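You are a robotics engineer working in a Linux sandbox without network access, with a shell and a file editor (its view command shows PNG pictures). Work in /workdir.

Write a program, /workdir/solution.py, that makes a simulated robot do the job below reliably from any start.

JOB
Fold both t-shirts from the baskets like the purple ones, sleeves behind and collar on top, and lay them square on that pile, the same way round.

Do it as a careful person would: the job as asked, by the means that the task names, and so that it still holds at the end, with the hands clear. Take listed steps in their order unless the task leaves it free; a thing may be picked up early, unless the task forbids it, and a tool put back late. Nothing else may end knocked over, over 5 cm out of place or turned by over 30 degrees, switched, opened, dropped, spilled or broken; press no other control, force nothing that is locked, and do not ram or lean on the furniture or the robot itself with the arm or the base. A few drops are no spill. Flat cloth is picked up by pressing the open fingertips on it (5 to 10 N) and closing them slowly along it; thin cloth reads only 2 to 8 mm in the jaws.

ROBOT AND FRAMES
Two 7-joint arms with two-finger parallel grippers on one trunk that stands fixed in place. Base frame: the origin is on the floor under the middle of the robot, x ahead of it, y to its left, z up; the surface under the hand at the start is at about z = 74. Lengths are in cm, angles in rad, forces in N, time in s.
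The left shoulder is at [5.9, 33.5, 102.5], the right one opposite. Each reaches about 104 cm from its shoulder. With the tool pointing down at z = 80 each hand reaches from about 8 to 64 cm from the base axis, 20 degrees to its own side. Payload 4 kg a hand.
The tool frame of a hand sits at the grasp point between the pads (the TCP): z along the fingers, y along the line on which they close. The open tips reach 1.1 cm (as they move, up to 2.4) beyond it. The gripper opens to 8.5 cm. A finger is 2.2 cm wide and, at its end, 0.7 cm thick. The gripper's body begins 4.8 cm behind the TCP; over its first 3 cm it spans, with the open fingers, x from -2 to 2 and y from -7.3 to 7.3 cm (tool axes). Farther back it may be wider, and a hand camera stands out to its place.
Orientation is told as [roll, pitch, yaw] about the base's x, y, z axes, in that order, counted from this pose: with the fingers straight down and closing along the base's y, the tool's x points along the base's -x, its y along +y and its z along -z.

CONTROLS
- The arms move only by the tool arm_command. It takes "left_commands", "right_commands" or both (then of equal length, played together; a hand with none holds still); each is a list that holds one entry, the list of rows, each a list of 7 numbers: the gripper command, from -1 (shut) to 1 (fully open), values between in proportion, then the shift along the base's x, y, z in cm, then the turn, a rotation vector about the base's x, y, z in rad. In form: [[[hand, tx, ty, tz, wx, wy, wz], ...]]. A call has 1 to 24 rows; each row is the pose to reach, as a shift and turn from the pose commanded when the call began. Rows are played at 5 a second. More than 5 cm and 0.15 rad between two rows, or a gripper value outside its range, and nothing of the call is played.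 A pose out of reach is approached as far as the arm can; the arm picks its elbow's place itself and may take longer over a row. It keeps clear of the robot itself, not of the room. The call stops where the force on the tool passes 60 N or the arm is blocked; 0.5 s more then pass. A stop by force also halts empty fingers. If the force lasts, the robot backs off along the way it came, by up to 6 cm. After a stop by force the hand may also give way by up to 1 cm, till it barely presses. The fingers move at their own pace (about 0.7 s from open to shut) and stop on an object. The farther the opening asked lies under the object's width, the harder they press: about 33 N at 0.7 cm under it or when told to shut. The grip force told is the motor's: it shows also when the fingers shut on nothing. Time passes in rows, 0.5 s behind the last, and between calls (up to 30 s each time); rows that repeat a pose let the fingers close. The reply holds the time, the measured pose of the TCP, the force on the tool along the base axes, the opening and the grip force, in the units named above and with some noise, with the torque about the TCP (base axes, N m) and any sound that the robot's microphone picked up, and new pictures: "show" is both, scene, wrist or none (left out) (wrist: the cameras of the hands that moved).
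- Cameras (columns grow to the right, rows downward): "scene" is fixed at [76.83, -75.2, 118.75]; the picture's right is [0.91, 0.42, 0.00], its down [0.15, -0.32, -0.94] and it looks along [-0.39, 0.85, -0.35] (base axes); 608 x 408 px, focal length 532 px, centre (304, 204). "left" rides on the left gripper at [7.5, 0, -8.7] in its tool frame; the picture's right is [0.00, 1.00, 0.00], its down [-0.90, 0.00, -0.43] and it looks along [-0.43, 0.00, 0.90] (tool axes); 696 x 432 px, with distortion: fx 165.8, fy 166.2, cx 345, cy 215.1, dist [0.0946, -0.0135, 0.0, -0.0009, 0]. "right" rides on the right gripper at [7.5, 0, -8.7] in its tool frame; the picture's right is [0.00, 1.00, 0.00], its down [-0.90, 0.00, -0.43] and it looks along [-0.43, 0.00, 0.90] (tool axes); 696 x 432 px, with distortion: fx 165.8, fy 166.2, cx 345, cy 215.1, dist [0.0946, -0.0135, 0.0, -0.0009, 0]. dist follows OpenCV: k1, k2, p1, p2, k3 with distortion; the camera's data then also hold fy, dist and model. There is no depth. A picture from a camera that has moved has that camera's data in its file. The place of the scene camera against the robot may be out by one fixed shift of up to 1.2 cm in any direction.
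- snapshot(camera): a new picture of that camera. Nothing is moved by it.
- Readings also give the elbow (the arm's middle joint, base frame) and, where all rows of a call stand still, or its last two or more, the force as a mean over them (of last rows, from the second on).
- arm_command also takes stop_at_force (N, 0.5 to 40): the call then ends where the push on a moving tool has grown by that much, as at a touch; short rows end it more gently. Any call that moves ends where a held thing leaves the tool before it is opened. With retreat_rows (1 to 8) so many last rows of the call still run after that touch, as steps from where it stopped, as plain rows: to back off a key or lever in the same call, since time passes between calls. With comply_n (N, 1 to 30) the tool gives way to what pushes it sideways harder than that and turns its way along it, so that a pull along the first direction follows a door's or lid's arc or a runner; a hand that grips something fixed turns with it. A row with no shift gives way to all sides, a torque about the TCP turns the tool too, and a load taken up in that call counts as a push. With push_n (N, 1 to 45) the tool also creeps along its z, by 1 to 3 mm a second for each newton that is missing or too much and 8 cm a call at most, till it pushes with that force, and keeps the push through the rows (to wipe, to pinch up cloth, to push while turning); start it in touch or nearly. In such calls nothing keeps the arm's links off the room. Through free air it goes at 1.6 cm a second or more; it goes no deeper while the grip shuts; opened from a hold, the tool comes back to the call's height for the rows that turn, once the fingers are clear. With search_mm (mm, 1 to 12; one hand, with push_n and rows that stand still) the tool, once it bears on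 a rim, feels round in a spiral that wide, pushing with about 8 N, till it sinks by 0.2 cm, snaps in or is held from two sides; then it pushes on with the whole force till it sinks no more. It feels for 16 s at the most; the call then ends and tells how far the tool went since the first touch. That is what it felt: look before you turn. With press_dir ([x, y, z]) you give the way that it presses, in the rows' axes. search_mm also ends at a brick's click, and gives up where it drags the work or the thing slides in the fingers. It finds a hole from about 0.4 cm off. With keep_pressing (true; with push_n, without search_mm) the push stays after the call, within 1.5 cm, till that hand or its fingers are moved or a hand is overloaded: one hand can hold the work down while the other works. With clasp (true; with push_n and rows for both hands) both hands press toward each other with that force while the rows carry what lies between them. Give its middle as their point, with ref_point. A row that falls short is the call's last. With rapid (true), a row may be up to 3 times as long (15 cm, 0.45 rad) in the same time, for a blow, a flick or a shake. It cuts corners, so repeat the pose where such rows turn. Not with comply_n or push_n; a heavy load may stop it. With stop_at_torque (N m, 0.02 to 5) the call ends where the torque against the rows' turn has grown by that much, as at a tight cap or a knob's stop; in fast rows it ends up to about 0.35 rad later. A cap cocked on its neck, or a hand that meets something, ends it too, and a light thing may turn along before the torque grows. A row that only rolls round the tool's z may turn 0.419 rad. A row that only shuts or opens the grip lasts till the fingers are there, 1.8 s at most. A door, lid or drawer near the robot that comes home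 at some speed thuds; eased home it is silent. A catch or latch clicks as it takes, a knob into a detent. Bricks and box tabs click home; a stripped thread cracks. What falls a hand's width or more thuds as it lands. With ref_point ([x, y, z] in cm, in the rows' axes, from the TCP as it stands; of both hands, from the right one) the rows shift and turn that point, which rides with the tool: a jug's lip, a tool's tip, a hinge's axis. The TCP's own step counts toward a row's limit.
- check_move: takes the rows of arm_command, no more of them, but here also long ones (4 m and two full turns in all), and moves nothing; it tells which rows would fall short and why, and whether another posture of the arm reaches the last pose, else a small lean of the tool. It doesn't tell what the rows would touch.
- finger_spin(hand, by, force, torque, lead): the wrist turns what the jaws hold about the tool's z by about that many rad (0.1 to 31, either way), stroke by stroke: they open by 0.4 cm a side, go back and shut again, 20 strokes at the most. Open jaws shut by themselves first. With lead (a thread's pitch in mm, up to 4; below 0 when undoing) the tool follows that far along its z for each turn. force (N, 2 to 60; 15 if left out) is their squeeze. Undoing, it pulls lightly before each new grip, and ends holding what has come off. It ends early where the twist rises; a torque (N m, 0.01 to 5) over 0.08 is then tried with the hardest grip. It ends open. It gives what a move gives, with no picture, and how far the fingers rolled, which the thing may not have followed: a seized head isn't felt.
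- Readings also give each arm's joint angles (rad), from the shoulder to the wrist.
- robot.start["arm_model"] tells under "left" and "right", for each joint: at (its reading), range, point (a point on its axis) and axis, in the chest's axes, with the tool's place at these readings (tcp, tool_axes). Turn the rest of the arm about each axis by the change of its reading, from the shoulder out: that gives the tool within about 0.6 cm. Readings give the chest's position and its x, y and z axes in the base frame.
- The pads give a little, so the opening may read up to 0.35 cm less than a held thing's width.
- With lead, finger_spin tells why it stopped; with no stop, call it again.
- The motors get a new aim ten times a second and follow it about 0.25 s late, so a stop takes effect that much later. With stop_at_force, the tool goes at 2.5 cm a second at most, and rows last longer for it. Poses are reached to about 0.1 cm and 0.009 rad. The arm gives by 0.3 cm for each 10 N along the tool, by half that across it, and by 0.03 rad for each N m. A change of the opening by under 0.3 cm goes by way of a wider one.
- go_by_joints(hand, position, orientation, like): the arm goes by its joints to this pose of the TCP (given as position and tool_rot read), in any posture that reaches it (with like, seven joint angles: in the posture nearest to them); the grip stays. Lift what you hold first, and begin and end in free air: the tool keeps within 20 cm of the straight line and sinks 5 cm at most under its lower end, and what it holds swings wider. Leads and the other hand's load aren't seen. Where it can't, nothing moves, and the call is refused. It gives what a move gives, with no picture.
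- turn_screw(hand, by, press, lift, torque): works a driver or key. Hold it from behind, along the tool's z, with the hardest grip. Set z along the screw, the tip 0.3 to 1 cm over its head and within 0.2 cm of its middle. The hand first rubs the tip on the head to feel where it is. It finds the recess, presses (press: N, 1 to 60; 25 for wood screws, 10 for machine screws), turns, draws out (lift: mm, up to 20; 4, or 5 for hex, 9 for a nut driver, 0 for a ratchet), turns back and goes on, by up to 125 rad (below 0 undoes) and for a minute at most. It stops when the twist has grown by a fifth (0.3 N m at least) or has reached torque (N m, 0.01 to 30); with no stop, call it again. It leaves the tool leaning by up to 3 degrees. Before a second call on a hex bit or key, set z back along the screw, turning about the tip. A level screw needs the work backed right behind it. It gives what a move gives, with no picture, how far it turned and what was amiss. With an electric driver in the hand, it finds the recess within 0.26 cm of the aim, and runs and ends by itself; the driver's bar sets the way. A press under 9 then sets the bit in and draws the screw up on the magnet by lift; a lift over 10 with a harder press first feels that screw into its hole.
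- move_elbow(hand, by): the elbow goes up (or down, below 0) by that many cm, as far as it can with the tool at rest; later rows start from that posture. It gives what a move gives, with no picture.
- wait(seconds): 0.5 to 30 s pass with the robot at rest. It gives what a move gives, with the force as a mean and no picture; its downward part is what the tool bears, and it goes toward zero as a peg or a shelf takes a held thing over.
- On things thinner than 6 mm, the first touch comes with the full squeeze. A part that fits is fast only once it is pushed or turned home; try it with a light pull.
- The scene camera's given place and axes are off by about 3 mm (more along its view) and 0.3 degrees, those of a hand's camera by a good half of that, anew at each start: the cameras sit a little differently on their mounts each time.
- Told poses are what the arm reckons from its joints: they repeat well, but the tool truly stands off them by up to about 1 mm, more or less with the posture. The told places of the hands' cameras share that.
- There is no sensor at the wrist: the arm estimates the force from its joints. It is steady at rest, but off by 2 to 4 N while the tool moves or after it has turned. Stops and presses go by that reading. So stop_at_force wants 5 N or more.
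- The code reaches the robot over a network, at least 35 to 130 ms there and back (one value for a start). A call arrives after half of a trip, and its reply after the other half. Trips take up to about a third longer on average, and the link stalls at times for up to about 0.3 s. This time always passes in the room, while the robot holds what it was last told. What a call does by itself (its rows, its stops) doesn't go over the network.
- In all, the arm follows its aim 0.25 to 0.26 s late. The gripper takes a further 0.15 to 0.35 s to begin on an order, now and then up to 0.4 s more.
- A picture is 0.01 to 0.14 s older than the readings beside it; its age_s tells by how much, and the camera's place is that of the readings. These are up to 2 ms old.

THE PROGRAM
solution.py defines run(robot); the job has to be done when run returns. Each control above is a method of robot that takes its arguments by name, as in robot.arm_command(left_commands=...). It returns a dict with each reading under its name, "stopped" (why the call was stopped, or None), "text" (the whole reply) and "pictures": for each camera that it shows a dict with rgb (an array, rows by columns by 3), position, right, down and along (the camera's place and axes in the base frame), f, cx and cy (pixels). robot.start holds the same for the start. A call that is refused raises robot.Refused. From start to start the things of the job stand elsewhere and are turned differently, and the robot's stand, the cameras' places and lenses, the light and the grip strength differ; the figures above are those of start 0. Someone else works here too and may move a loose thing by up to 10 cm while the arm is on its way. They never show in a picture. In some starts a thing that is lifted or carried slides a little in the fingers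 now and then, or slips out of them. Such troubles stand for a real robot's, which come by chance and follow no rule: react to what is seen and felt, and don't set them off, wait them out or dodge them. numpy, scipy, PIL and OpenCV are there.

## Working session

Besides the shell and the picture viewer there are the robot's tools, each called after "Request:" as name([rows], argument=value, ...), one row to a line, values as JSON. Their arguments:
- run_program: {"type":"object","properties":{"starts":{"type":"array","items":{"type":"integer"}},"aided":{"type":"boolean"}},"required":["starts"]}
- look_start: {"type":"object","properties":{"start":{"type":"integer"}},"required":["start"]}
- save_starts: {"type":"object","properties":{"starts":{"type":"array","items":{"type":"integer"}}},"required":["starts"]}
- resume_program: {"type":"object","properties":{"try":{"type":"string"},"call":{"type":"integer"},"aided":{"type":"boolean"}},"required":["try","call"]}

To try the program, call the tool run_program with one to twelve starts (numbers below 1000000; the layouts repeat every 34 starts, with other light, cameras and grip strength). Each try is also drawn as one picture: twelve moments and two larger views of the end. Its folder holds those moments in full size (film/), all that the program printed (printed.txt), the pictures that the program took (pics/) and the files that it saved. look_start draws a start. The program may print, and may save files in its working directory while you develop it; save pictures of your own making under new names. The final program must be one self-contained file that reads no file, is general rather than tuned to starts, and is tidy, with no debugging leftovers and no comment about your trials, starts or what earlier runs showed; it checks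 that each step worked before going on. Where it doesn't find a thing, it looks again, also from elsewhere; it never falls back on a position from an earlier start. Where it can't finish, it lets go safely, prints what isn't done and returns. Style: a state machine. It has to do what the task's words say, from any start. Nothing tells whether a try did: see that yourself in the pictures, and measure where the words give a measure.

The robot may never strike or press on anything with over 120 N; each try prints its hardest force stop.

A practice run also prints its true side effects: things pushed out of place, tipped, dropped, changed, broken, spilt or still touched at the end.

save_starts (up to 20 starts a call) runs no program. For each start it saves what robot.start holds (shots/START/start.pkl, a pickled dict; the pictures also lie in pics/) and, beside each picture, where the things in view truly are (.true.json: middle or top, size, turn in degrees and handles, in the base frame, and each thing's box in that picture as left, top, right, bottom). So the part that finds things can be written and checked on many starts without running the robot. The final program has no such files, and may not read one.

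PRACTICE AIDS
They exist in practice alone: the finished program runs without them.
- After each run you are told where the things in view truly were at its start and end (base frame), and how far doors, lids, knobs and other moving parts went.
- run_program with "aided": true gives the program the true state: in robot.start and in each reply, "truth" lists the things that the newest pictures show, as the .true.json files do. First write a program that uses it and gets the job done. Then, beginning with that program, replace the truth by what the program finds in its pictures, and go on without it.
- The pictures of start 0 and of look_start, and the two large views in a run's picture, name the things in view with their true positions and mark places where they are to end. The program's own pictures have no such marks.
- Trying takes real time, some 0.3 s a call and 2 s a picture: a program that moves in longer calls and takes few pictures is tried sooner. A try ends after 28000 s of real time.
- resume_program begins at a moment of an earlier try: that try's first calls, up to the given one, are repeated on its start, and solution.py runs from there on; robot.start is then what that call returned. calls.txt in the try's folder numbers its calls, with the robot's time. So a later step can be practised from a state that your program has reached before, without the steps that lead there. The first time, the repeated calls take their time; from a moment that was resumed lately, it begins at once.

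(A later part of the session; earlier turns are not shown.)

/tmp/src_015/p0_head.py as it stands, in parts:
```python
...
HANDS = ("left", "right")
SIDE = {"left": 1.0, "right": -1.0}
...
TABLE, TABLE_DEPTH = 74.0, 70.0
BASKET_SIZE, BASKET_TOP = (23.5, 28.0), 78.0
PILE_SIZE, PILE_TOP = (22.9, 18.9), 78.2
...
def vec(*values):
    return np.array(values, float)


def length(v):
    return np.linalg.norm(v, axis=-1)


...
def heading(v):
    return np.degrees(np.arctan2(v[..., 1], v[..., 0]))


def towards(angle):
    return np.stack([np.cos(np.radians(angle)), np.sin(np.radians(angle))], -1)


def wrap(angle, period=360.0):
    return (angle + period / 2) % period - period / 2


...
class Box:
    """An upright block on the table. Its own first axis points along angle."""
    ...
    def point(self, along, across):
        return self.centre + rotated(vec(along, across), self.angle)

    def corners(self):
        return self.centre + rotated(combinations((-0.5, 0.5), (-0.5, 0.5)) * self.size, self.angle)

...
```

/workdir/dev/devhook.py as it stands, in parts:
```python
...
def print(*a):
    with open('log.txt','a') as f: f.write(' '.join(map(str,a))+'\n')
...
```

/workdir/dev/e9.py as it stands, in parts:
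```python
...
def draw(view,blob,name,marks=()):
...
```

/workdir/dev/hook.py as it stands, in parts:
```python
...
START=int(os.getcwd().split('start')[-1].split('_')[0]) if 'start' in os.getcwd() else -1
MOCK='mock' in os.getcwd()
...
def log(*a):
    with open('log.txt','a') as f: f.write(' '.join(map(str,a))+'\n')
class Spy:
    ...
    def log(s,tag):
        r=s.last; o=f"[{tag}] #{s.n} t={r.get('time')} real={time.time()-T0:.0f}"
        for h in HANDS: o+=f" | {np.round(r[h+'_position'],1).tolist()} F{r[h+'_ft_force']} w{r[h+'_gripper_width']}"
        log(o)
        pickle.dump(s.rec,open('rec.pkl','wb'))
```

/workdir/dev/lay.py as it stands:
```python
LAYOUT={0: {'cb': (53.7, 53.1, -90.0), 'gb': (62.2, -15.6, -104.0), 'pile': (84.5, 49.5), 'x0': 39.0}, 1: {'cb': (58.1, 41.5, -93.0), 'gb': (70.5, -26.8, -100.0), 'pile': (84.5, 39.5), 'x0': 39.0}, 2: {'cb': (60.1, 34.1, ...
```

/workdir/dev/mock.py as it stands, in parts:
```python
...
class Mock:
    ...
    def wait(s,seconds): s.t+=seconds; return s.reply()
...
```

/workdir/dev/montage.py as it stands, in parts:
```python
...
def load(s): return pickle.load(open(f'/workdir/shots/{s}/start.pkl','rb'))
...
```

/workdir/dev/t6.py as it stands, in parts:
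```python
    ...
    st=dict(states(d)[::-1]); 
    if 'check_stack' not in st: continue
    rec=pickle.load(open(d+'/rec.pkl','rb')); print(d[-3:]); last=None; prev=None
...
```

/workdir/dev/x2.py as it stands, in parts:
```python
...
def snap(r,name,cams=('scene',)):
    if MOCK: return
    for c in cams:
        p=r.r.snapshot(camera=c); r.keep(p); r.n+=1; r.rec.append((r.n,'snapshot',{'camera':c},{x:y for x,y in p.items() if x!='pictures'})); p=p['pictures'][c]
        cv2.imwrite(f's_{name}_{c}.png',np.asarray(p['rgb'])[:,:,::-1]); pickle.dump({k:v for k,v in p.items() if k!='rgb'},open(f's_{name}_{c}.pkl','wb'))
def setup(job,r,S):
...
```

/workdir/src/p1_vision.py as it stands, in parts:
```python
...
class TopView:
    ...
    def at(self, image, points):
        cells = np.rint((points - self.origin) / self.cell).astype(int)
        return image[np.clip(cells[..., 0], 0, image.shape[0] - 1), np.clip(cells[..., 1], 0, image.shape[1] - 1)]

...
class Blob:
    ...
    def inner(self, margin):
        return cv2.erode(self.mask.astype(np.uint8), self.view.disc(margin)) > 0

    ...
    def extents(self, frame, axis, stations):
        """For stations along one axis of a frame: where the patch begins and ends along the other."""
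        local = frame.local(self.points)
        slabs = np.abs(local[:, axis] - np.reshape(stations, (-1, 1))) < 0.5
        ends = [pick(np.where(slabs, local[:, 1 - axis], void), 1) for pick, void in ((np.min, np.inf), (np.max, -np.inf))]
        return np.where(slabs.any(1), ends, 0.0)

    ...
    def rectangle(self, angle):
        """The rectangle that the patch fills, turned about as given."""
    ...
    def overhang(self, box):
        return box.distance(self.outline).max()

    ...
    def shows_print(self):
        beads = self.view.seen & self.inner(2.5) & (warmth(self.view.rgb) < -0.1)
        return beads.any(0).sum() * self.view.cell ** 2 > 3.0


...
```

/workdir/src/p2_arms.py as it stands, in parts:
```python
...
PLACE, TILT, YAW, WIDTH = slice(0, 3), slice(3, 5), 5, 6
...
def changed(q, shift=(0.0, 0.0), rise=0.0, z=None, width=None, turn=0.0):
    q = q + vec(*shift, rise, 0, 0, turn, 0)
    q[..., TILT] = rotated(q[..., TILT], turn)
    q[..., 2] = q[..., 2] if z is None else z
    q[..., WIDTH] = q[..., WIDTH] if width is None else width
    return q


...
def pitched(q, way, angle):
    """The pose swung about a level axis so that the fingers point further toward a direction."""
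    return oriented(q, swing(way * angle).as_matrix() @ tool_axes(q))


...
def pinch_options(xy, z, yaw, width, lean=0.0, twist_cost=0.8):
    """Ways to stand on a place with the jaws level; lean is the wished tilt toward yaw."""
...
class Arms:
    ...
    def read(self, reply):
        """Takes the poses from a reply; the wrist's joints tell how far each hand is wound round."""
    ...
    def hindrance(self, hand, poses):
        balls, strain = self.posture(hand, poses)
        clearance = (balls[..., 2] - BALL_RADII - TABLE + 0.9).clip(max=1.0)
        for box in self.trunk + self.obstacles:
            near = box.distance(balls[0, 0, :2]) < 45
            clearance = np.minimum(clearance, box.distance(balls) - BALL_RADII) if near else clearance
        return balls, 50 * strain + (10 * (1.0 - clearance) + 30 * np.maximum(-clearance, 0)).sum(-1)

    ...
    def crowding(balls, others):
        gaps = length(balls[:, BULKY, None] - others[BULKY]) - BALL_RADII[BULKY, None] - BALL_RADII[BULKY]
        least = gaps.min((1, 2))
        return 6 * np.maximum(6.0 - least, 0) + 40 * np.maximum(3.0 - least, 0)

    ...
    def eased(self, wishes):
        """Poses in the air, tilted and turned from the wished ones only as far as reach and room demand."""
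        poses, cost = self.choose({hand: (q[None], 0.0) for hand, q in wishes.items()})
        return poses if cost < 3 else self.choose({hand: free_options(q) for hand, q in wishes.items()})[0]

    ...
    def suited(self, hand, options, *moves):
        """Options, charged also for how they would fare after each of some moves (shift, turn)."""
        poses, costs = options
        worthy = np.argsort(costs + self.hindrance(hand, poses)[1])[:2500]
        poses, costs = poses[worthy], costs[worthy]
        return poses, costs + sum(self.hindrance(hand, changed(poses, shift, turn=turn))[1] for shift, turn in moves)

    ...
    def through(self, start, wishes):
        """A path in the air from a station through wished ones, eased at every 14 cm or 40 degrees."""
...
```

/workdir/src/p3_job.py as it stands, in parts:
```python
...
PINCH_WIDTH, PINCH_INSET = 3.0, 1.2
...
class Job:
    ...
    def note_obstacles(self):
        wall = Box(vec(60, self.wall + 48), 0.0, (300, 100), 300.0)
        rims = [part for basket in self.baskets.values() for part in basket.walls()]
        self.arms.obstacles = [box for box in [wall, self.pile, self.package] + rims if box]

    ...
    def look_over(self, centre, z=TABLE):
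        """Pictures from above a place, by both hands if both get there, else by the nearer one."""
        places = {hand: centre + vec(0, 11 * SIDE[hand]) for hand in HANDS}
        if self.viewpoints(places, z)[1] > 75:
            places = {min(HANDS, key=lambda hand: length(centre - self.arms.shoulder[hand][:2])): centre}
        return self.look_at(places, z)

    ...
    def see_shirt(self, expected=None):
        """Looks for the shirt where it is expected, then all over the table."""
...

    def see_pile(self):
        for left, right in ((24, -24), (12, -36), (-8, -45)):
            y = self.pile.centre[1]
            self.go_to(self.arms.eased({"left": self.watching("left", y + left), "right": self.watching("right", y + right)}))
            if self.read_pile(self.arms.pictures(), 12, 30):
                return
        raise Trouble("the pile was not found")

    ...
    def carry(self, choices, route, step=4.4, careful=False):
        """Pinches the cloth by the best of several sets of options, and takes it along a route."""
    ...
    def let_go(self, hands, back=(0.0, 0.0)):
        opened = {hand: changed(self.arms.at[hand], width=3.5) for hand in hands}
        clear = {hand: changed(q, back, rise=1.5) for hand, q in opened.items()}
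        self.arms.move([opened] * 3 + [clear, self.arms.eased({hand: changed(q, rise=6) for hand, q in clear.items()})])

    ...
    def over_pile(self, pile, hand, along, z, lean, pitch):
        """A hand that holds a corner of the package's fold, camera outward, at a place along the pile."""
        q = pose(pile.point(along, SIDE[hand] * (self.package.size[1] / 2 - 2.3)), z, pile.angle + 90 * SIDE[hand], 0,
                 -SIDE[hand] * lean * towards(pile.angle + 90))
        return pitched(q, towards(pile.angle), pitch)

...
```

View /workdir/view/a.jpg

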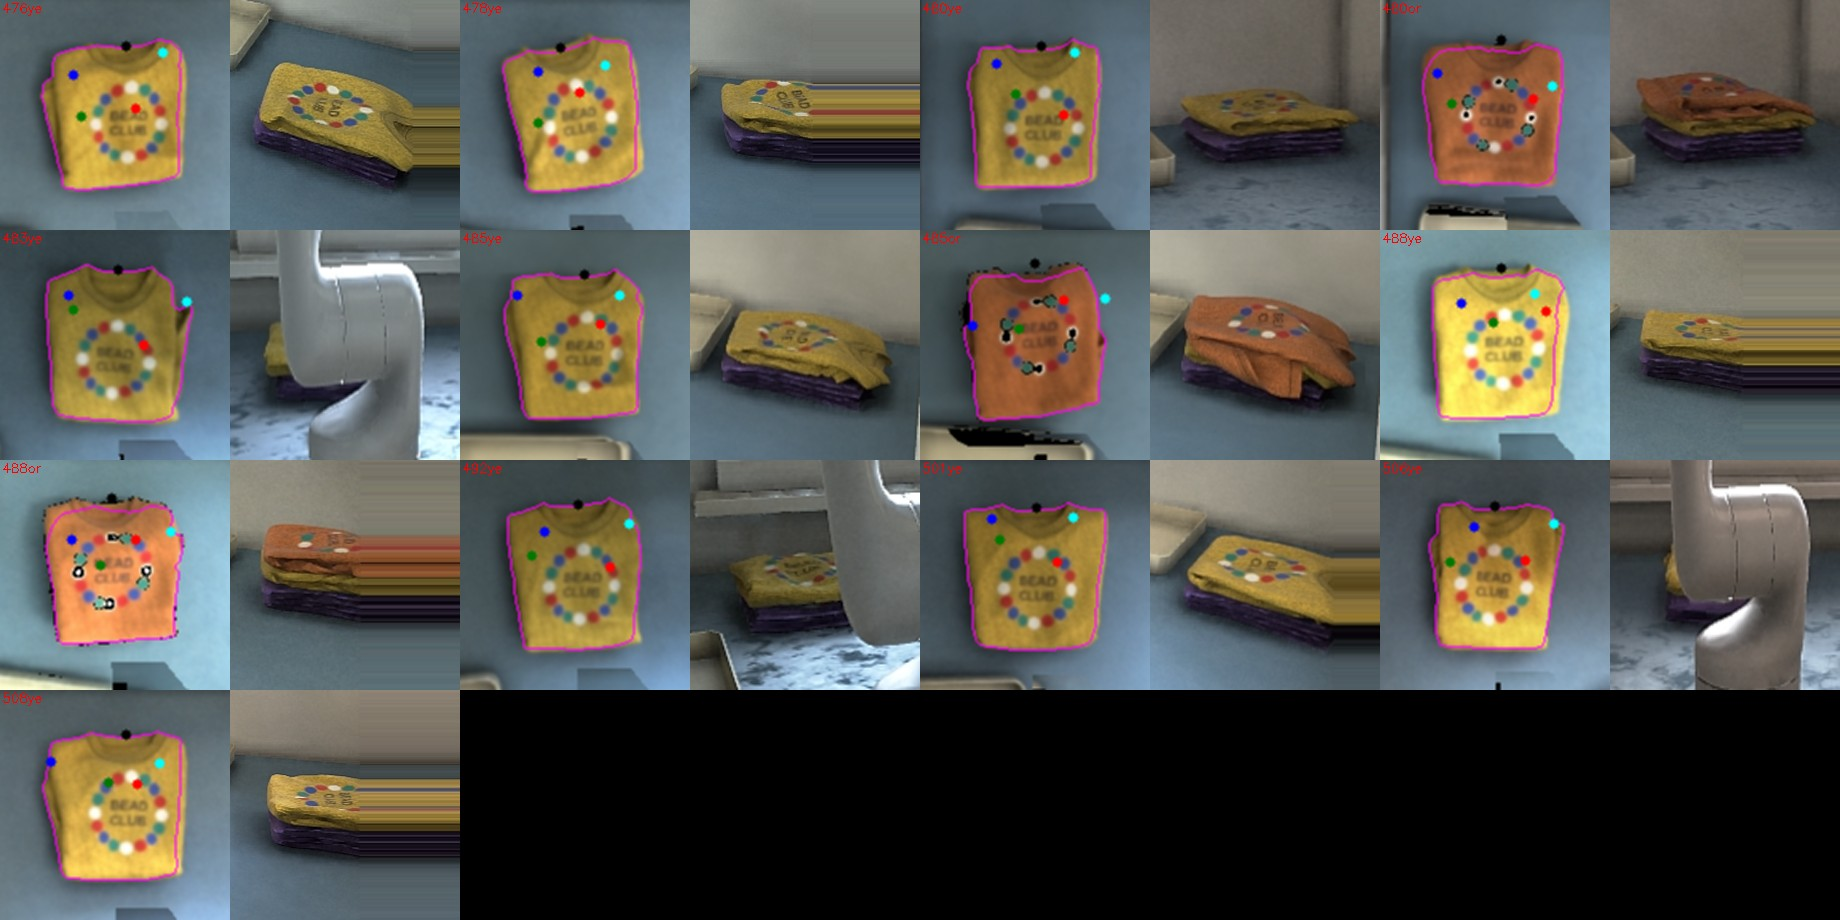

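View /workdir/runs/017_start480/film.png

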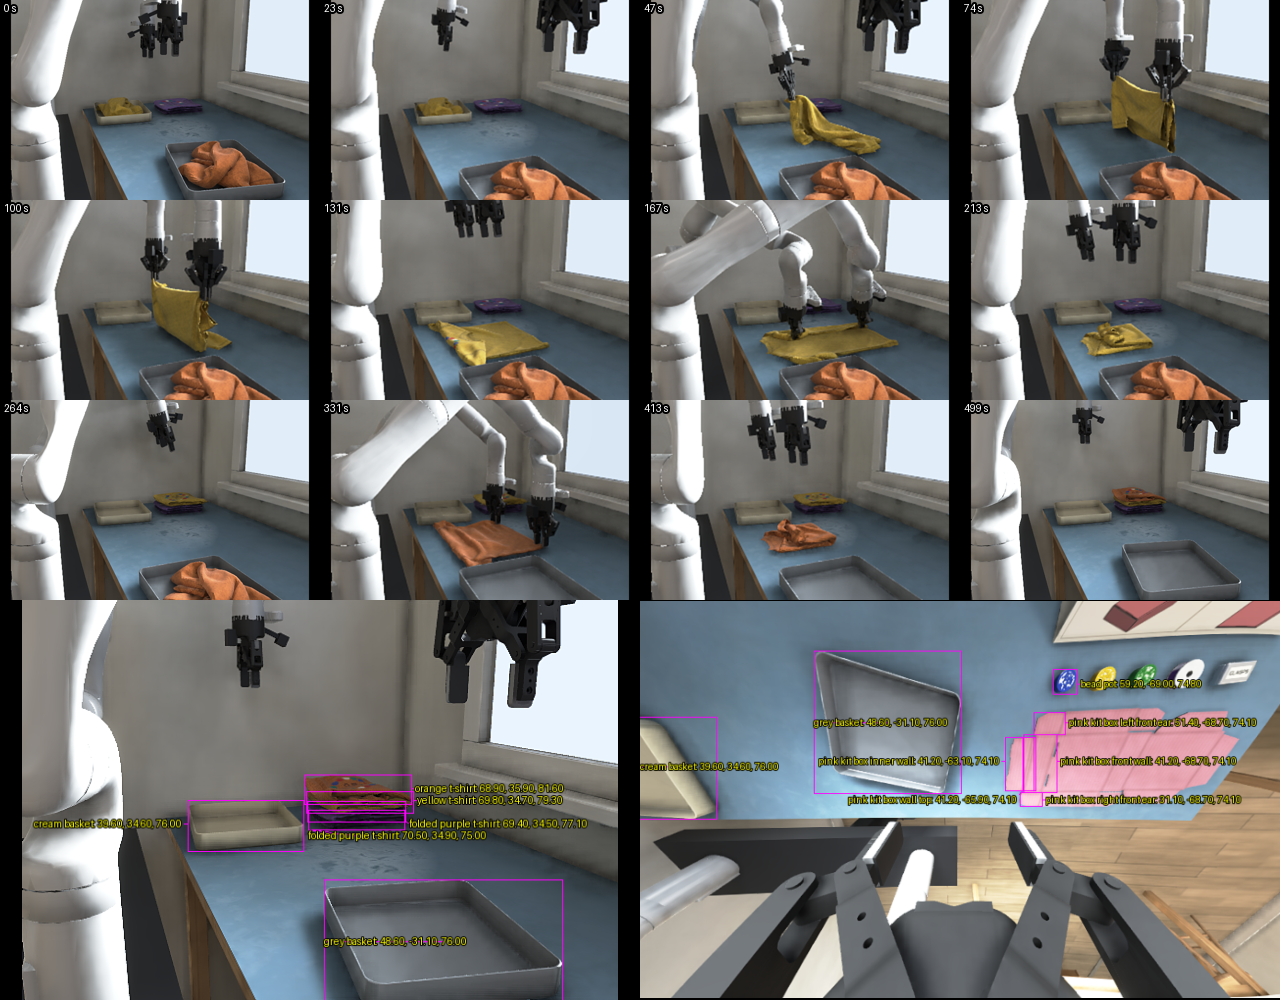

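```bash
cd /workdir; cat > dev/v22.py <<'EOF'
import pickle,glob,re,sys,numpy as np,collections
D=collections.defaultdict(list)
for pre in sys.argv[1:]:
  for d in sorted(glob.glob(f'/workdir/runs/{pre}_start*')):
    try: rec=pickle.load(open(d+'/rec.pkl','rb'))
    except Exception: continue
    st=[(int(m.group(2)),m.group(1)) for m in re.finditer(r'^\[(\w+)\] #(\d+)',open(d+'/log.txt').read(),re.M)]
    for i,(n,k,kw,rep) in enumerate(rec):
        if k=='arm_command' and 'push_n' in kw:
            rows=[v for kk,v in kw.items() if kk.endswith('_commands')]
            if rows[0][0][-1][0]==-1:
                s=[x for x in st if x[0]<n][-1][1]
                nx=[r for r in rec[i+1:] if r[1]=='arm_command']
                hs=[kk[:-9] for kk in kw if kk.endswith('_commands')]
                D[s].append((d[-3:],[rep[h+'_gripper_width'] for h in hs],[nx[0][3][h+'_gripper_width'] for h in hs] if nx else None))
for s,v in D.items():
    print(s,' '.join(f"{a}:{'/'.join('%.2f'%x for x in b)}" + (f">{'/'.join('%.2f'%x for x in c)}" if s=='stack' and c else '') for a,b,c in v[:60]))
EOF
python dev/v22.py 017
```

```text
lay_by_one_end 476:0.48 476:0.28 476:0.41 478:0.43 478:0.65 478:0.36 478:0.31 480:0.41 480:0.53 483:0.47 483:0.35 484:0.41 484:0.17 485:0.49 485:0.49 485:0.56 488:0.44 488:0.59 492:0.39 492:0.35 494:0.44 494:0.64 501:0.37 501:0.51 501:0.41 506:0.38 506:0.26 506:0.61 508:0.44 508:0.28 508:0.48
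lay_by_two_ends 476:0.48/0.41 476:0.36/0.00 476:0.28/0.28 476:0.36/0.24 476:0.24/0.15 476:0.36/0.24 478:0.43/0.43 478:0.41/0.43 478:0.36/0.36 478:0.36/0.41 480:0.43/0.43 480:0.41/0.43 480:0.53/0.41 480:0.43/0.43 483:0.51/0.39 483:0.59/0.35 483:0.31/0.31 483:0.35/0.39 484:0.60/0.36 484:0.36/0.17 484:0.41/0.36 484:0.29/0.29 484:0.29/0.17 484:0.19/0.36 484:0.36/0.43 485:0.35/0.32 485:0.45/0.07 485:0.38/0.35 488:0.44/0.33 488:0.44/0.33 492:0.39/0.35 492:0.31/0.23 492:0.35/0.23 492:0.31/0.31 492:0.39/0.35 494:0.48/0.44 494:0.44/0.36 494:0.32/0.40 494:0.40/0.24 501:0.37/0.17 501:0.48/0.24 501:0.20/0.44 501:0.31/0.37 501:0.27/0.37 501:0.31/0.41 506:0.38/0.19 506:0.32/0.26 506:0.35/0.32 506:0.45/0.19 508:0.39/0.23 508:0.32/0.07 508:0.32/0.21 508:0.37/0.37 508:0.44/0.23
lay_by_hem 476:0.20/0.36 476:0.41/0.20 478:0.29/0.41 478:0.24/0.43 478:0.36/0.36 480:0.24/0.31 480:0.31/0.41 483:0.35/0.39 483:0.31/0.31 483:0.35/0.20 483:0.35/0.23 484:0.19/0.29 484:0.31/0.31 484:0.36/0.17 484:0.31/0.19 484:0.17/0.29 484:0.19/0.29 485:0.21/0.32 485:0.32/0.24 488:0.22/0.22 488:0.30/0.30 492:0.31/0.31 492:0.16/0.31 492:0.23/0.27 494:0.28/0.24 494:0.36/0.44 494:0.28/0.28 494:0.16/0.20 494:0.24/0.20 501:0.48/0.27 501:0.27/0.24 501:0.27/0.31 506:0.32/0.26 506:0.19/0.29 508:0.32/0.28 508:0.28/0.21
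fold_sides 476:0.20/0.20 476:0.24/0.28 476:0.28/0.41 476:0.36/0.41 478:0.24/0.29 478:0.36/0.41 478:0.31/0.36 480:0.24/0.24 480:0.53/0.31 480:0.19/0.29 480:0.43/0.24 483:0.35/0.35 483:0.31/0.39 484:0.24/0.19 484:0.36/0.41 485:0.24/0.24 485:0.45/0.35 485:0.38/0.32 485:0.35/0.24 488:0.30/0.30 488:0.37/0.37 488:0.33/0.33 488:0.30/0.37 492:0.31/0.23 492:0.31/0.31 492:0.27/0.43 492:0.31/0.35 494:0.32/0.16 494:0.32/0.40 501:0.41/0.37 501:0.31/0.27 501:0.24/0.41 501:0.27/0.37 506:0.35/0.45 506:0.26/0.35 506:0.19/0.35 506:0.26/0.29 508:0.23/0.23 508:0.39/0.32
fold_across 476:0.24/0.36 478:0.19/0.31 480:0.36/0.36 480:0.36/0.24 483:0.20/0.43 484:0.31/0.29 485:0.32/0.32 485:0.21/0.32 488:0.33/0.33 488:0.18/0.37 492:0.31/0.35 494:0.44/0.16 501:0.31/0.41 506:0.32/0.26 506:0.32/0.26 508:0.44/0.28
stack 476:0.60/0.56>0.52/0.43 478:0.67/0.60>0.60/0.53 480:0.77/0.67>0.72/0.55 480:0.77/0.67>0.67/0.65 483:0.35/0.55>0.31/0.51 485:0.59/0.56>0.49/0.56 485:0.63/0.35>0.63/0.32 488:0.70/0.55>0.67/0.52 488:0.59/0.55>0.55/0.52 492:0.55/0.62>0.51/0.55 494:0.52/0.52>0.40/0.48 501:0.44/0.54>0.37/0.48 506:0.61/0.67>0.51/0.61 508:0.53/0.69>0.39/0.60
```

```bash
cd /workdir; cat dev/seq.py; python dev/seq.py 017 230 'check_package' '=.' 2>&1 | tail -3; ls runs/017_start480/pics | head -50; cat runs/017_start480/calls.txt | sed -n 88,112p | cut -c1-150
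```

```text
import cv2,glob,sys,re,numpy as np
# usage: seq.py prefix size first-pattern starts...
pre,S,pat=sys.argv[1],int(sys.argv[2]),sys.argv[3]; rows=[]
for s in sys.argv[4:]:
    fs=sorted(glob.glob(f'/workdir/runs/{pre}_start{s}/o_*.png'))
    if pat.startswith('='): fs=[f for f in fs if re.search(pat[1:],f)]
    else:
        i=[k for k,f in enumerate(fs) if re.search(pat,f)]; fs=fs[i[0]:] if i else []
    ims=[]
    for f in fs[:1800//S]:
        im=cv2.imread(f); p=(240-im.shape[0])//2; im=cv2.resize(cv2.copyMakeBorder(im,p,p,p,p,0),(S,S),interpolation=cv2.INTER_AREA); cv2.putText(im,s+f.split('/o')[1][:-4].replace('lay_by_',''),(2,12),0,0.4,(0,0,255),1); ims.append(im)
    if ims: rows.append(np.hstack(ims))
W=max(r.shape[1] for r in rows)
cv2.imwrite('/workdir/view/a.jpg',np.vstack([cv2.copyMakeBorder(r,0,0,0,W-r.shape[1],0) for r in rows]),[cv2.IMWRITE_JPEG_QUALITY,90])
  File "/workdir/dev/seq.py", line 13, in <module>
    W=max(r.shape[1] for r in rows)
ValueError: max() iterable argument is empty
000_left.json
000_left.png
000_right.json
000_right.png
000_scene.json
000_scene.png
004_left.json
004_left.png
005_right.json
005_right.png
007_right.json
007_right.png
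016_right.json
016_right.png
019_left.json
019_left.png
036_left.json
036_left.png
037_right.json
037_right.png
051_left.json
051_left.png
052_right.json
052_right.png
066_left.json
066_left.png
067_right.json
067_right.png
080_left.json
080_left.png
081_right.json
081_right.png
092_left.json
092_left.png
093_right.json
093_right.png
104_left.json
104_left.png
105_right.json
105_right.png
116_left.json
116_left.png
117_right.json
117_right.png
127_left.json
127_left.png
128_right.json
128_right.png
131_left.json
131_left.png
88 193.5 s arm_command
89 195.1 s go_by_joints
90 195.1 s snapshot
91 195.2 s snapshot
92 197.5 s check_move
93 200.6 s arm_command
94 201.7 s arm_command
95 203.3 s arm_command
96 208.5 s arm_command
97 211.0 s arm_command
98 213.0 s arm_command
99 213.0 s snapshot
100 213.1 s snapshot
101 216.2 s arm_command
102 220.3 s go_by_joints
103 220.3 s snapshot
104 220.4 s snapshot
105 221.5 s check_move
106 227.2 s arm_command
107 228.3 s arm_command
108 230.6 s arm_command
109 236.7 s arm_command
110 242.0 s arm_command
111 244.5 s arm_command
112 248.3 s arm_command
```

```bash
cd /workdir; cat > dev/v23.py <<'EOF'
import cv2,glob,sys,numpy as np
ims=[]
for f in sorted(glob.glob(f'/workdir/runs/{sys.argv[1]}_start*/o_*{sys.argv[2]}*.png'))[:18]:
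    im=cv2.resize(cv2.imread(f),(300,300),interpolation=cv2.INTER_CUBIC); cv2.putText(im,f.split('start')[1][:9],(2,12),0,0.4,(0,0,255),1); ims.append(im)
while len(ims)%6: ims.append(ims[0]*0)
cv2.imwrite('/workdir/view/a.jpg',np.vstack([np.hstack(ims[i:i+6]) for i in range(0,len(ims),6)]),[cv2.IMWRITE_JPEG_QUALITY,90])
EOF
python dev/v23.py 017 check_package
```

```text
(no output)
```

View /workdir/view/a.jpg

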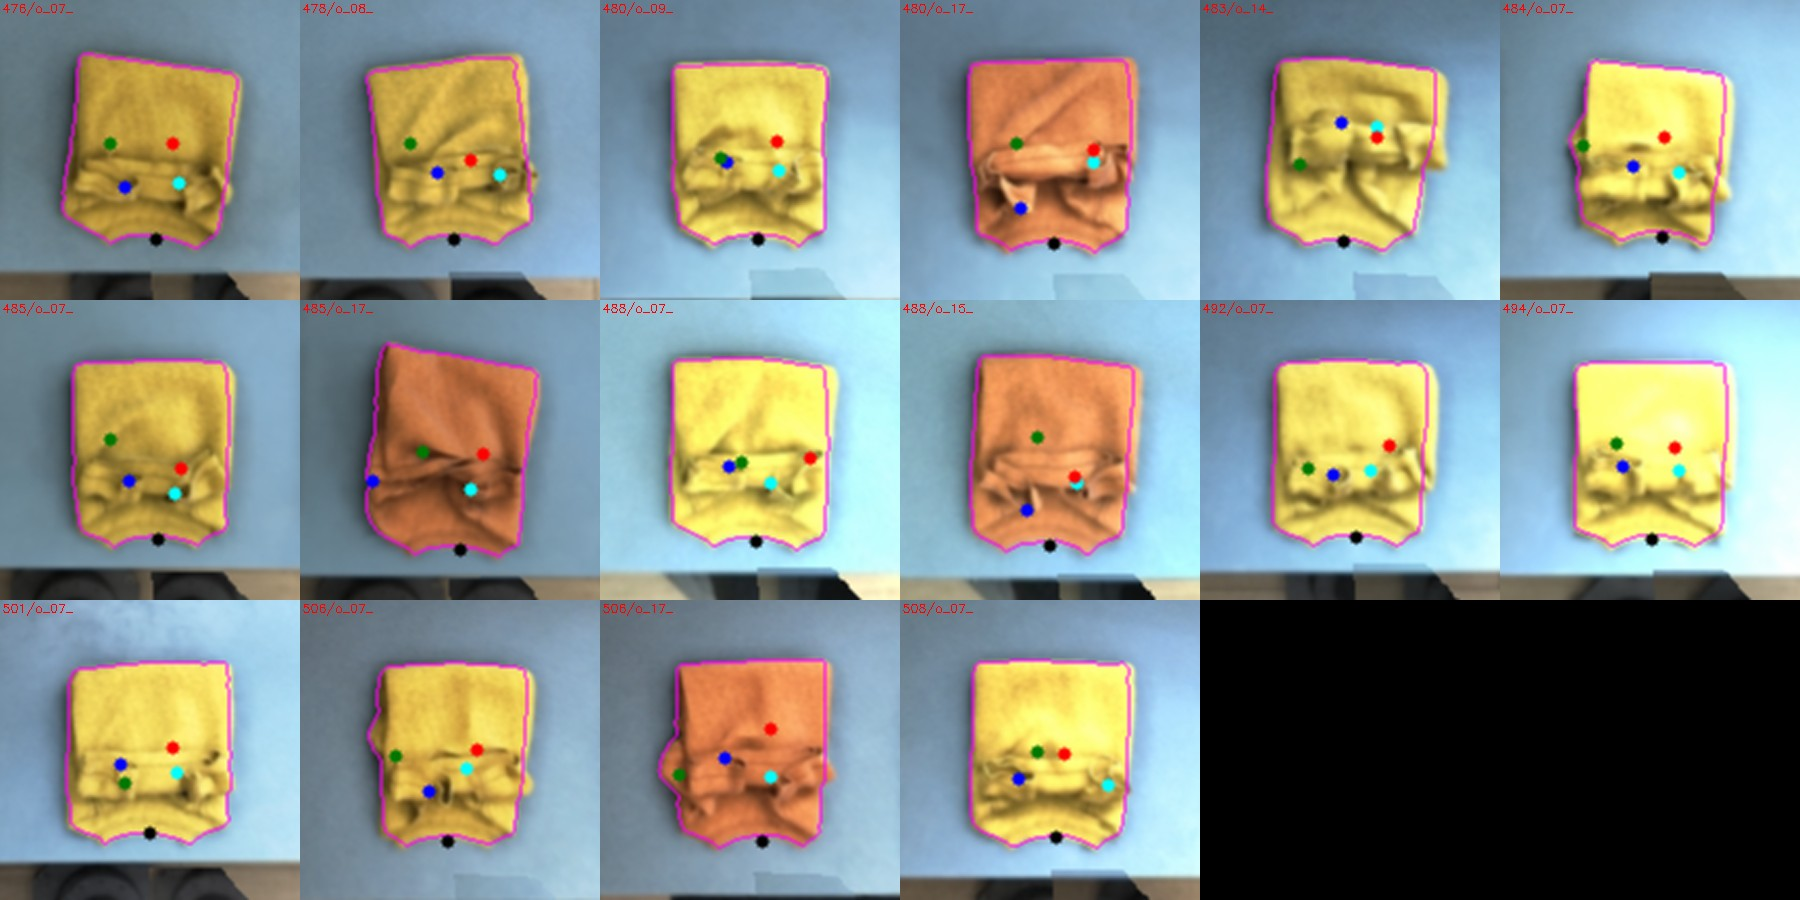

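```bash
cd /workdir; cp -r src dev/src_017; cat dev/lay.py | cut -c1-400 | head -5; cat dev/ed.py; ls shots | head -40 | tr '\n' ' '; python - <<'EOF'
import pickle
rec=pickle.load(open('/workdir/runs/017_start480/rec.pkl','rb'))
for r in rec[86:92]: print(r[0],r[1],list(r[3].keys()))
s=pickle.load(open('/workdir/shots/0/start.pkl','rb')); print(s.keys()); print(s['arm_model']['left'].keys())
EOF
for s in 476 478 483 484 485 488 492 494 501 506 508; do echo $s $(grep -E "^\[(fold_sides|fold_across|stack)\]" runs/017_start$s/log.txt | awk '{print $1,$2,$3}' | tr '\n' ' '); done; which gcc cc g++ clang; python -c "import mujoco" ; python -c "import numba"
```

```text
LAYOUT={0: {'cb': (53.7, 53.1, -90.0), 'gb': (62.2, -15.6, -104.0), 'pile': (84.5, 49.5), 'x0': 39.0}, 1: {'cb': (58.1, 41.5, -93.0), 'gb': (70.5, -26.8, -100.0), 'pile': (84.5, 39.5), 'x0': 39.0}, 2: {'cb': (60.1, 34.1, -101.0), 'gb': (60.1, -37.5, -82.0), 'pile': (89.5, 34.5), 'x0': 44.0}, 3: {'cb': (60.5, 36.5, -92.0), 'gb': (68.7, -34.6, -105), 'pile': (89.5, 34.5), 'x0': 44.0}, 4: {'cb': (39.
A='/workdir/src/p2_arms.py'; J='/workdir/src/p3_job.py'; V='/workdir/src/p1_vision.py'; H='/workdir/src/p0_head.py'
def sub(path,old,new,count=1):
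    s=open(path).read(); assert s.count(old)==count,(path,old[:70],s.count(old)); open(path,'w').write(s.replace(old,new))
def between(path,a,b,new):
    s=open(path).read(); i=s.index(a); j=s.index(b,i) if b else len(s); open(path,'w').write(s[:i]+new+s[j:])
0 1 10 11 12 13 14 15 16 17 18 19 2 20 21 22 23 24 25 26 27 28 29 3 30 31 32 33 34 35 4 5 6 7 8 9 87 arm_command ['stopped', 'text', 'time', 'left_position', 'left_tool_rot', 'left_ft_force', 'left_moment', 'left_gripper_width', 'left_finger_force', 'left_joint angles', 'left_elbow', 'right_position', 'right_tool_rot', 'right_ft_force', 'right_moment', 'right_gripper_width', 'right_finger_force', 'right_joint angles', 'right_elbow', "left joints allow a turn about the tool's z of", "right joints allow a turn about the tool's z of", 'chest position', 'chest axes', 'truth']
88 arm_command ['stopped', 'text', 'time', 'left_position', 'left_tool_rot', 'left_ft_force', 'left_moment', 'left_gripper_width', 'left_finger_force', 'left_joint angles', 'left_elbow', 'right_position', 'right_tool_rot', 'right_ft_force', 'right_moment', 'right_gripper_width', 'right_finger_force', 'right_joint angles', 'right_elbow', "left joints allow a turn about the tool's z of", "right joints allow a turn about the tool's z of", 'chest position', 'chest axes', 'truth']
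89 go_by_joints ['stopped', 'text', 'time', 'left_position', 'left_tool_rot', 'left_ft_force', 'left_moment', 'left_gripper_width', 'left_finger_force', 'left_joint angles', 'left_elbow', 'right_position', 'right_tool_rot', 'right_ft_force', 'right_moment', 'right_gripper_width', 'right_finger_force', 'right_joint angles', 'right_elbow', 'chest position', 'chest axes', 'truth']
90 snapshot ['stopped', 'text', 'taken', 'truth']
91 snapshot ['stopped', 'text', 'taken', 'truth']
92 check_move ['stopped', 'text', 'every row is in reach', 'truth']
dict_keys(['stopped', 'text', 'time', 'left_position', 'left_tool_rot', 'left_ft_force', 'left_moment', 'left_gripper_width', 'left_finger_force', 'left_joint angles', 'left_elbow', 'right_position', 'right_tool_rot', 'right_ft_force', 'right_moment', 'right_gripper_width', 'right_finger_force', 'right_joint angles', 'right_elbow', 'chest position', 'chest axes', 'pictures', 'arm_model'])
dict_keys(['at', 'range', 'point', 'axis', 'slides', 'tcp', 'tool_axes'])
476 [fold_sides] #51 t=111.1 [fold_across] #69 t=149.8 [stack] #97 t=205.4 [fold_sides] #219 t=509.3 [fold_across] #237 t=557.1
478 [fold_sides] #59 t=133.6 [fold_across] #78 t=189.8 [stack] #108 t=244.2 [fold_sides] #182 t=417.6
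483 [fold_sides] #135 t=336.0 [fold_across] #153 t=381.7 [stack] #186 t=439.6
484 [fold_sides] #52 t=114.5 [fold_across] #70 t=157.2
485 [fold_sides] #50 t=106.1 [fold_across] #68 t=147.8 [stack] #89 t=184.5 [fold_sides] #163 t=361.8 [fold_across] #182 t=404.4 [stack] #197 t=433.4
488 [fold_sides] #51 t=110.7 [fold_across] #69 t=153.7 [stack] #93 t=195.7 [fold_sides] #158 t=351.7 [fold_across] #176 t=397.1 [stack] #198 t=441.9
492 [fold_sides] #50 t=108.2 [fold_across] #68 t=149.8 [stack] #100 t=210.4 [fold_sides] #226 t=503.4 [fold_across] #244 t=546.2
494 [fold_sides] #52 t=121.8 [fold_across] #71 t=174.4 [stack] #117 t=261.1
501 [fold_sides] #50 t=109.3 [fold_across] #69 t=155.0 [stack] #94 t=204.4 [fold_sides] #170 t=385.9
506 [fold_sides] #54 t=117.5 [fold_across] #72 t=155.6 [stack] #111 t=229.9 [fold_sides] #212 t=493.2 [fold_across] #231 t=536.4
508 [fold_sides] #51 t=114.2 [fold_across] #69 t=160.6 [stack] #111 t=232.9which: no gcc in (/usr/local/sbin:/usr/local/bin:/usr/sbin:/usr/bin:/sbin:/bin)
which: no cc in (/usr/local/sbin:/usr/local/bin:/usr/sbin:/usr/bin:/sbin:/bin)
which: no g++ in (/usr/local/sbin:/usr/local/bin:/usr/sbin:/usr/bin:/sbin:/bin)
which: no clang in (/usr/local/sbin:/usr/local/bin:/usr/sbin:/usr/bin:/sbin:/bin)
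Traceback (most recent call last):
  File "<string>", line 1, in <module>
    import numba
ModuleNotFoundError: No module named 'numba'
```

```bash
cd /tmp; python -c "import mujoco; print(mujoco.__version__)"; nproc; free -g | head -2
```

```text
3.10.0
2
               total        used        free      shared  buff/cache   available
Mem:               3           0           3           0           0           3
```

```bash
cd /workdir; python - <<'EOF'
import pickle
s=pickle.load(open('/workdir/shots/0/start.pkl','rb'))
import numpy as np
def pl(x):
    if isinstance(x,dict): return {k:pl(v) for k,v in x.items()}
    return np.asarray(x).tolist()
open('dev/model.py','w').write('MODEL='+repr(pl(s['arm_model']))+'\n')
EOF
cat > dev/r1.py <<'EOF'

def resumed(robot,second=False):
    r=Spy(robot); st=dict(robot.start)
    log('start keys',[k for k in st if k in('arm_model','left_position','pictures')])
    if 'left_position' not in st: st.update(r.wait(seconds=0.5))
    st.setdefault('arm_model',MODEL); r.start=st; r.last=st
    job=Job(r); a=job.arms; L=LAYOUT[START%34]
    job.front,job.wall=L['x0'],L['pile'][1]+19.7
    job.pile=Box(vec(*L['pile']),0.,PILE_SIZE,PILE_TOP)
    cb=Box(vec(*L['cb'][:2]),wrap(L['cb'][2]+90,180),BASKET_SIZE,BASKET_TOP)
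    job.table=Box(vec(job.front+TABLE_DEPTH/2-2,job.wall-103),0.,(TABLE_DEPTH-5,200)); a.wall,job.near=job.wall,np.clip(30,job.front+2,job.front+6)
    job.middle=cb.corners()[:,1].min()-24
    job.basket_home=Box(vec(*L['gb'][:2]),wrap(L['gb'][2]+90,180),BASKET_SIZE,BASKET_TOP)
    job.baskets={'left':cb,'right':Box(vec(job.front+15,min(L['gb'][1],job.middle-38)),0.,BASKET_SIZE,BASKET_TOP)}
    for h in HANDS: a.at[h][WIDTH]=st[h+'_gripper_width']
    job.note_obstacles(); job.body=Box(vec(job.near+21.5,job.middle),0.,(43,31.5)); job.lays=1
    return r,job
def instrument(r,job,S):
    a=job.arms; inner=job.shirt_in
    def T(): return r.truth.get({'left':'yellow t-shirt','right':'orange t-shirt'}[job.waiting[0]],{}) if job.waiting else {}
    def shirt_in(*x,**k):
        b=inner(*x,**k); t=T(); S['k']+=1
        if b is not None and not MOCK:
            marks=[(c,col) for c,col in zip(t.get('own_corners',[]),[(255,0,0),(255,255,0),(0,0,255),(0,120,0)])]+([(t['neck'],(0,0,0))] if 'neck' in t else [])
            draw(b.view,b,f"o_{S['k']:02d}_{S['cur']}.png",marks)
            bx=b.rectangle(0.); pickle.dump((b.view.origin,b.view.cell,b.view.points.shape,b.outline,t,job.body and (job.body.centre,job.body.angle,job.body.size)),open(f"b_{S['k']:02d}.pkl",'wb'))
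            log(f"   seen {S['k']} c{b.centre.round(1)} area {b.area:.0f} rect {np.round(bx.size,1)} a{bx.angle:.1f} c{bx.centre.round(1)} over {b.overhang(bx):.1f} print {b.shows_print()} | top {t.get('top_z')} open {t.get('lies_open')} neck {t.get('neck')} own {t.get('own_corners')}")
        return b
    job.shirt_in=shirt_in
    plan=a.plan
    def plan2(ch,route):
        out=plan(ch,route); log('   grips',{h:q.round(0).astype(int).tolist() for h,q in out[0].items()},'end',{h:q.round(0).astype(int).tolist() for h,q in out[1][-1][-1].items()}); return out
    a.plan=plan2
    move=a.move
    def move2(path,step=4.4,**k):
        if S['cur'] in S.get('film',()) and all(a.at[h][WIDTH]==0 for h in HANDS) and len(path)>4 and not MOCK:
            for i in range(0,len(path),2):
                move(path[i:i+2],step,**k); S['f']=S.get('f',0)+1; snap(r,'f%02d'%S['f']); log('     film',S['f'],[r.last[h+'_gripper_width'] for h in HANDS],T().get('own_corners'))
        else: move(path,step,**k)
    a.move=move2
def steps(r,job,S,names):
    for n in names:
        S['cur']=n; r.log(n)
        try: out=getattr(job,n)(); log('   ->',out and out.__name__)
        except Exception: log(traceback.format_exc()[-900:]); break
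    r.log('end')
EOF
cat > dev/f2.py <<'EOF'

class Job(Job):
    def fold(self, points, angle, travels, way, lean, height, width=PINCH_WIDTH, arch=0.36):
        arms = self.arms
        def travel_of(q):
            loop = np.interp(abs(wrap(q[YAW] + 90 - heading(way), 180)), (8, 52), (0, 4.8))
            return travels[length(np.subtract(points, q[:2])).argmin()] - loop
        def route(grips):
            travel = {hand: travel_of(q) for hand, q in grips.items()}
            ends = arms.eased({hand: pitched(changed(q, way * travel[hand], height), -way, max(lean + q[TILT] @ way, 0))
                               for hand, q in grips.items()})
            arc = lambda hand, turned: changed(grips[hand] + (ends[hand] - grips[hand]) * (1 - np.cos(turned)) / 2,
                                               rise=arch * travel[hand] * np.sin(turned))
            return [arms.eased({hand: arc(hand, turned) for hand in HANDS}) for turned in np.pi * np.arange(1, 6) / 6] + [ends]
        choices = [{hand: arms.suited(hand, pinch_options(points[index], TABLE, angle, width), (way * (travels[index] - 3), 0))
                    for hand, index in zip(HANDS, order)} for order in ((0, 1), (1, 0))]
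        self.ends = []
        self.let_go(self.carry(choices, route, step=2.5))

    def look(self): self.shirt=self.see_shirt()

    def fold_collar(self):
        strip = self.shirt.rectangle(self.body.angle)
        collar = self.shirt.extents(strip, 1, np.arange(-7.0, 7.1, 2.0))[0].min()
        hem = strip.size[0] / 2
        sides = self.shirt.extents(strip, 0, [collar + 5])[:, 0] + vec(1, -1) * 1.8
        tops = self.shirt.extents(strip, 1, sides)[0] + 1.5
        travels = hem + 1.0 - (tops - collar) - tops
        log('   strip',strip,collar,sides,tops,travels)
        self.fold([strip.point(*p) for p in zip(tops, sides)], strip.angle + 90, travels, towards(strip.angle), 25.0, 2.2, 4.0, 0.25)
        self.package = Box(strip.point(hem + 1 - 11, 0), strip.angle, PILE_SIZE, TABLE + 4.5)

    def see_package(self):
        place = self.package
        self.shirt = self.shirt_in(self.look_over(place.centre, TABLE - 8), place.centre, 70, TABLE + 1.2)
        self.package = replace(self.shirt.rectangle(place.angle), top=place.top)

    def stacking(self, pile, beyond=0):
        arms, span = self.arms, self.package.size[0]
        leans, pitches = np.arange(-35, 46, 5), np.arange(0, 86, 5)
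        costs, balls, best = {}, {}, {}
        for hand in HANDS:
            grid = lambda along, rise: np.array([self.over_pile(pile, hand, along, pile.top + rise, lean, pitch) for lean in leans for pitch in pitches])
            high, low = grid(-span / 2 - 2, span), grid(span / 2 - 2.5, 3.0)
            high_costs, low_costs = (arms.hindrance(hand, poses)[1].reshape(len(leans), -1) + 0.1 * pitches for poses in (high, low))
            low = low.reshape(len(leans), -1, 7)[np.arange(len(leans)), low_costs.argmin(1)]
            balls[hand] = arms.hindrance(hand, low)[0]
            costs[hand] = high_costs.min(1) + low_costs.min(1) + 0.15 * np.abs(leans)
            best[hand] = np.column_stack([leans, pitches[high_costs.argmin(1)], pitches[low_costs.argmin(1)]])
        total = costs["left"][:, None] + costs["right"] + np.array([arms.crowding(balls["right"], one) for one in balls["left"]])
        picked = dict(zip(HANDS, np.unravel_index(total.argmin(), total.shape)))
        return total.min(), {hand: best[hand][index] for hand, index in picked.items()}

    def stack(self):
        arms, pile, package = self.arms, self.pile, self.package
        (span, width), (cost, stance), options = package.size, self.stacking(pile), {}
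        log('   stance',cost,stance)
        for hand in HANDS:
            across = SIDE[hand] * (width / 2 - 2.3)
            edge = self.shirt.extents(package, 1, [across])[1, 0]
            poses, costs = pinch_options(package.point(edge - 2.0, across), TABLE + 0.4, package.angle + 90 * SIDE[hand], 6.0, -stance[hand][0], 2.0)
            options[hand] = poses, costs + 100 * (np.abs(poses[:, YAW] - package.angle - 90 * SIDE[hand]) > 90)
        over = lambda along, rise, share: {hand: self.over_pile(pile, hand, along, pile.top + rise, lean, low + share * (high - low))
                                           for hand, (lean, high, low) in stance.items()}
        lay = [over(-span / 2 - 2, span + 2, 1), over(-span / 2 - 2, span - 4, 1), over(-1, span / 2 - 1, 0.5),
               over(span / 2 - 5, 4.0, 0), over(span / 2 - 2.0, 2.0, 0)]
        def route(grips):
            lifts = [{hand: changed(q, -back * towards(package.angle), rise) for hand, q in grips.items()} for back, rise in ((2, 8), (7, 18))]
            raised = {hand: changed(q, z=pile.top + span + 2) for hand, q in lifts[-1].items()}
            return arms.through(grips, lifts + [raised, lay[0]])[:-1] + lay
        arms.obstacles = [box for box in arms.obstacles if box is not package]
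        self.let_go(self.carry([options], route, step=3.0))
        return self.check_stack

def run(robot):
    r,job=resumed(robot); S={'cur':'look','k':0,'film':('fold_collar','stack')}; instrument(r,job,S); setup(job,r,S)
    steps(r,job,S,['look','fold_collar','see_package','see_pile','stack','check_stack'])
EOF
cat dev/mockall.sh; sed -n 1,200p dev/mock.py | tail -30
```

```text
#!/bin/bash
cd /workdir/dev; export OMP_NUM_THREADS=1 OPENBLAS_NUM_THREADS=1
echo "$@" | tr ' ' '\n' | xargs -P2 -I{} sh -c 'python3 mock.py {} 2>&1 | grep -v "^Both" | cut -c1-420; grep -h "TROUBLE\|Error" /tmp/mock_start{}/log.txt | cut -c1-200 | head -3'
    def check_move(s,left_commands=None,right_commands=None):
        for h,c in (('left',left_commands),('right',right_commands)):
            if c:
                c=np.array(c[0]); d=np.linalg.norm(np.diff(np.vstack([np.zeros(3),c[:,1:4]]),axis=0),axis=1).sum()
                if d>400 or len(c)>=24: s.warn.add(f'check {s.n}: {d:.0f} cm {len(c)} rows')
        return {'text':'every row is in reach','stopped':None}
    def go_by_joints(s,hand,position,orientation,like):
        s.n+=1; s.t+=2; s.G=getattr(s,'G',0)+1; a=s.arm[hand]; R=Rot.from_euler('xyz',orientation).as_matrix()@RT
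        a.j,e,w=a.ik(np.array(position),R,np.array(like),100)
        if e>0.5: s.warn.add(f'call {s.n}: gbj fail')
        return s.reply()
    def move_elbow(s,hand,by):
        s.n+=1; s.t+=1.5; s.warn.add(f'call {s.n}: move_elbow'); a=s.arm[hand]; p,R=a.fk(a.j)[:2]
        for it in range(200):
            c,M,P,Z=a.fk(a.j); n=np.linalg.svd(np.vstack([np.cross(Z,c-P).T,30*Z.T]))[2][-1]
            dz=a.fk(a.j+0.01*n)[2][3,2]-a.fk(a.j-0.01*n)[2][3,2]
            if abs(dz)<0.004: break
            a.j=a.ik(p,R,a.j+0.03*n*np.sign(dz*by))[0]
        return s.reply()
    def snapshot(s,camera): return s.reply()
    def wait(s,seconds): s.t+=seconds; return s.reply()
if __name__=='__main__':
    for n in map(int,sys.argv[1:]):
        d=f'/tmp/mock_start{n}'; os.makedirs(d,exist_ok=True); os.chdir(d)
        if os.path.exists('log.txt'): os.remove('log.txt')
        m=Mock(n)
        try: runpy.run_path('/workdir/solution.py')['run'](m)
        except Exception as e:
            import traceback; print(''.join(traceback.format_exc().splitlines(True)[-7:]))
        print(n,'t',round(m.t),'calls',m.n,'j2',m.J2,'gbj',getattr(m,'G',0),sorted(m.warn),'wall',{k:(float(a),b) for k,(a,b) in m.W.items()})
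```

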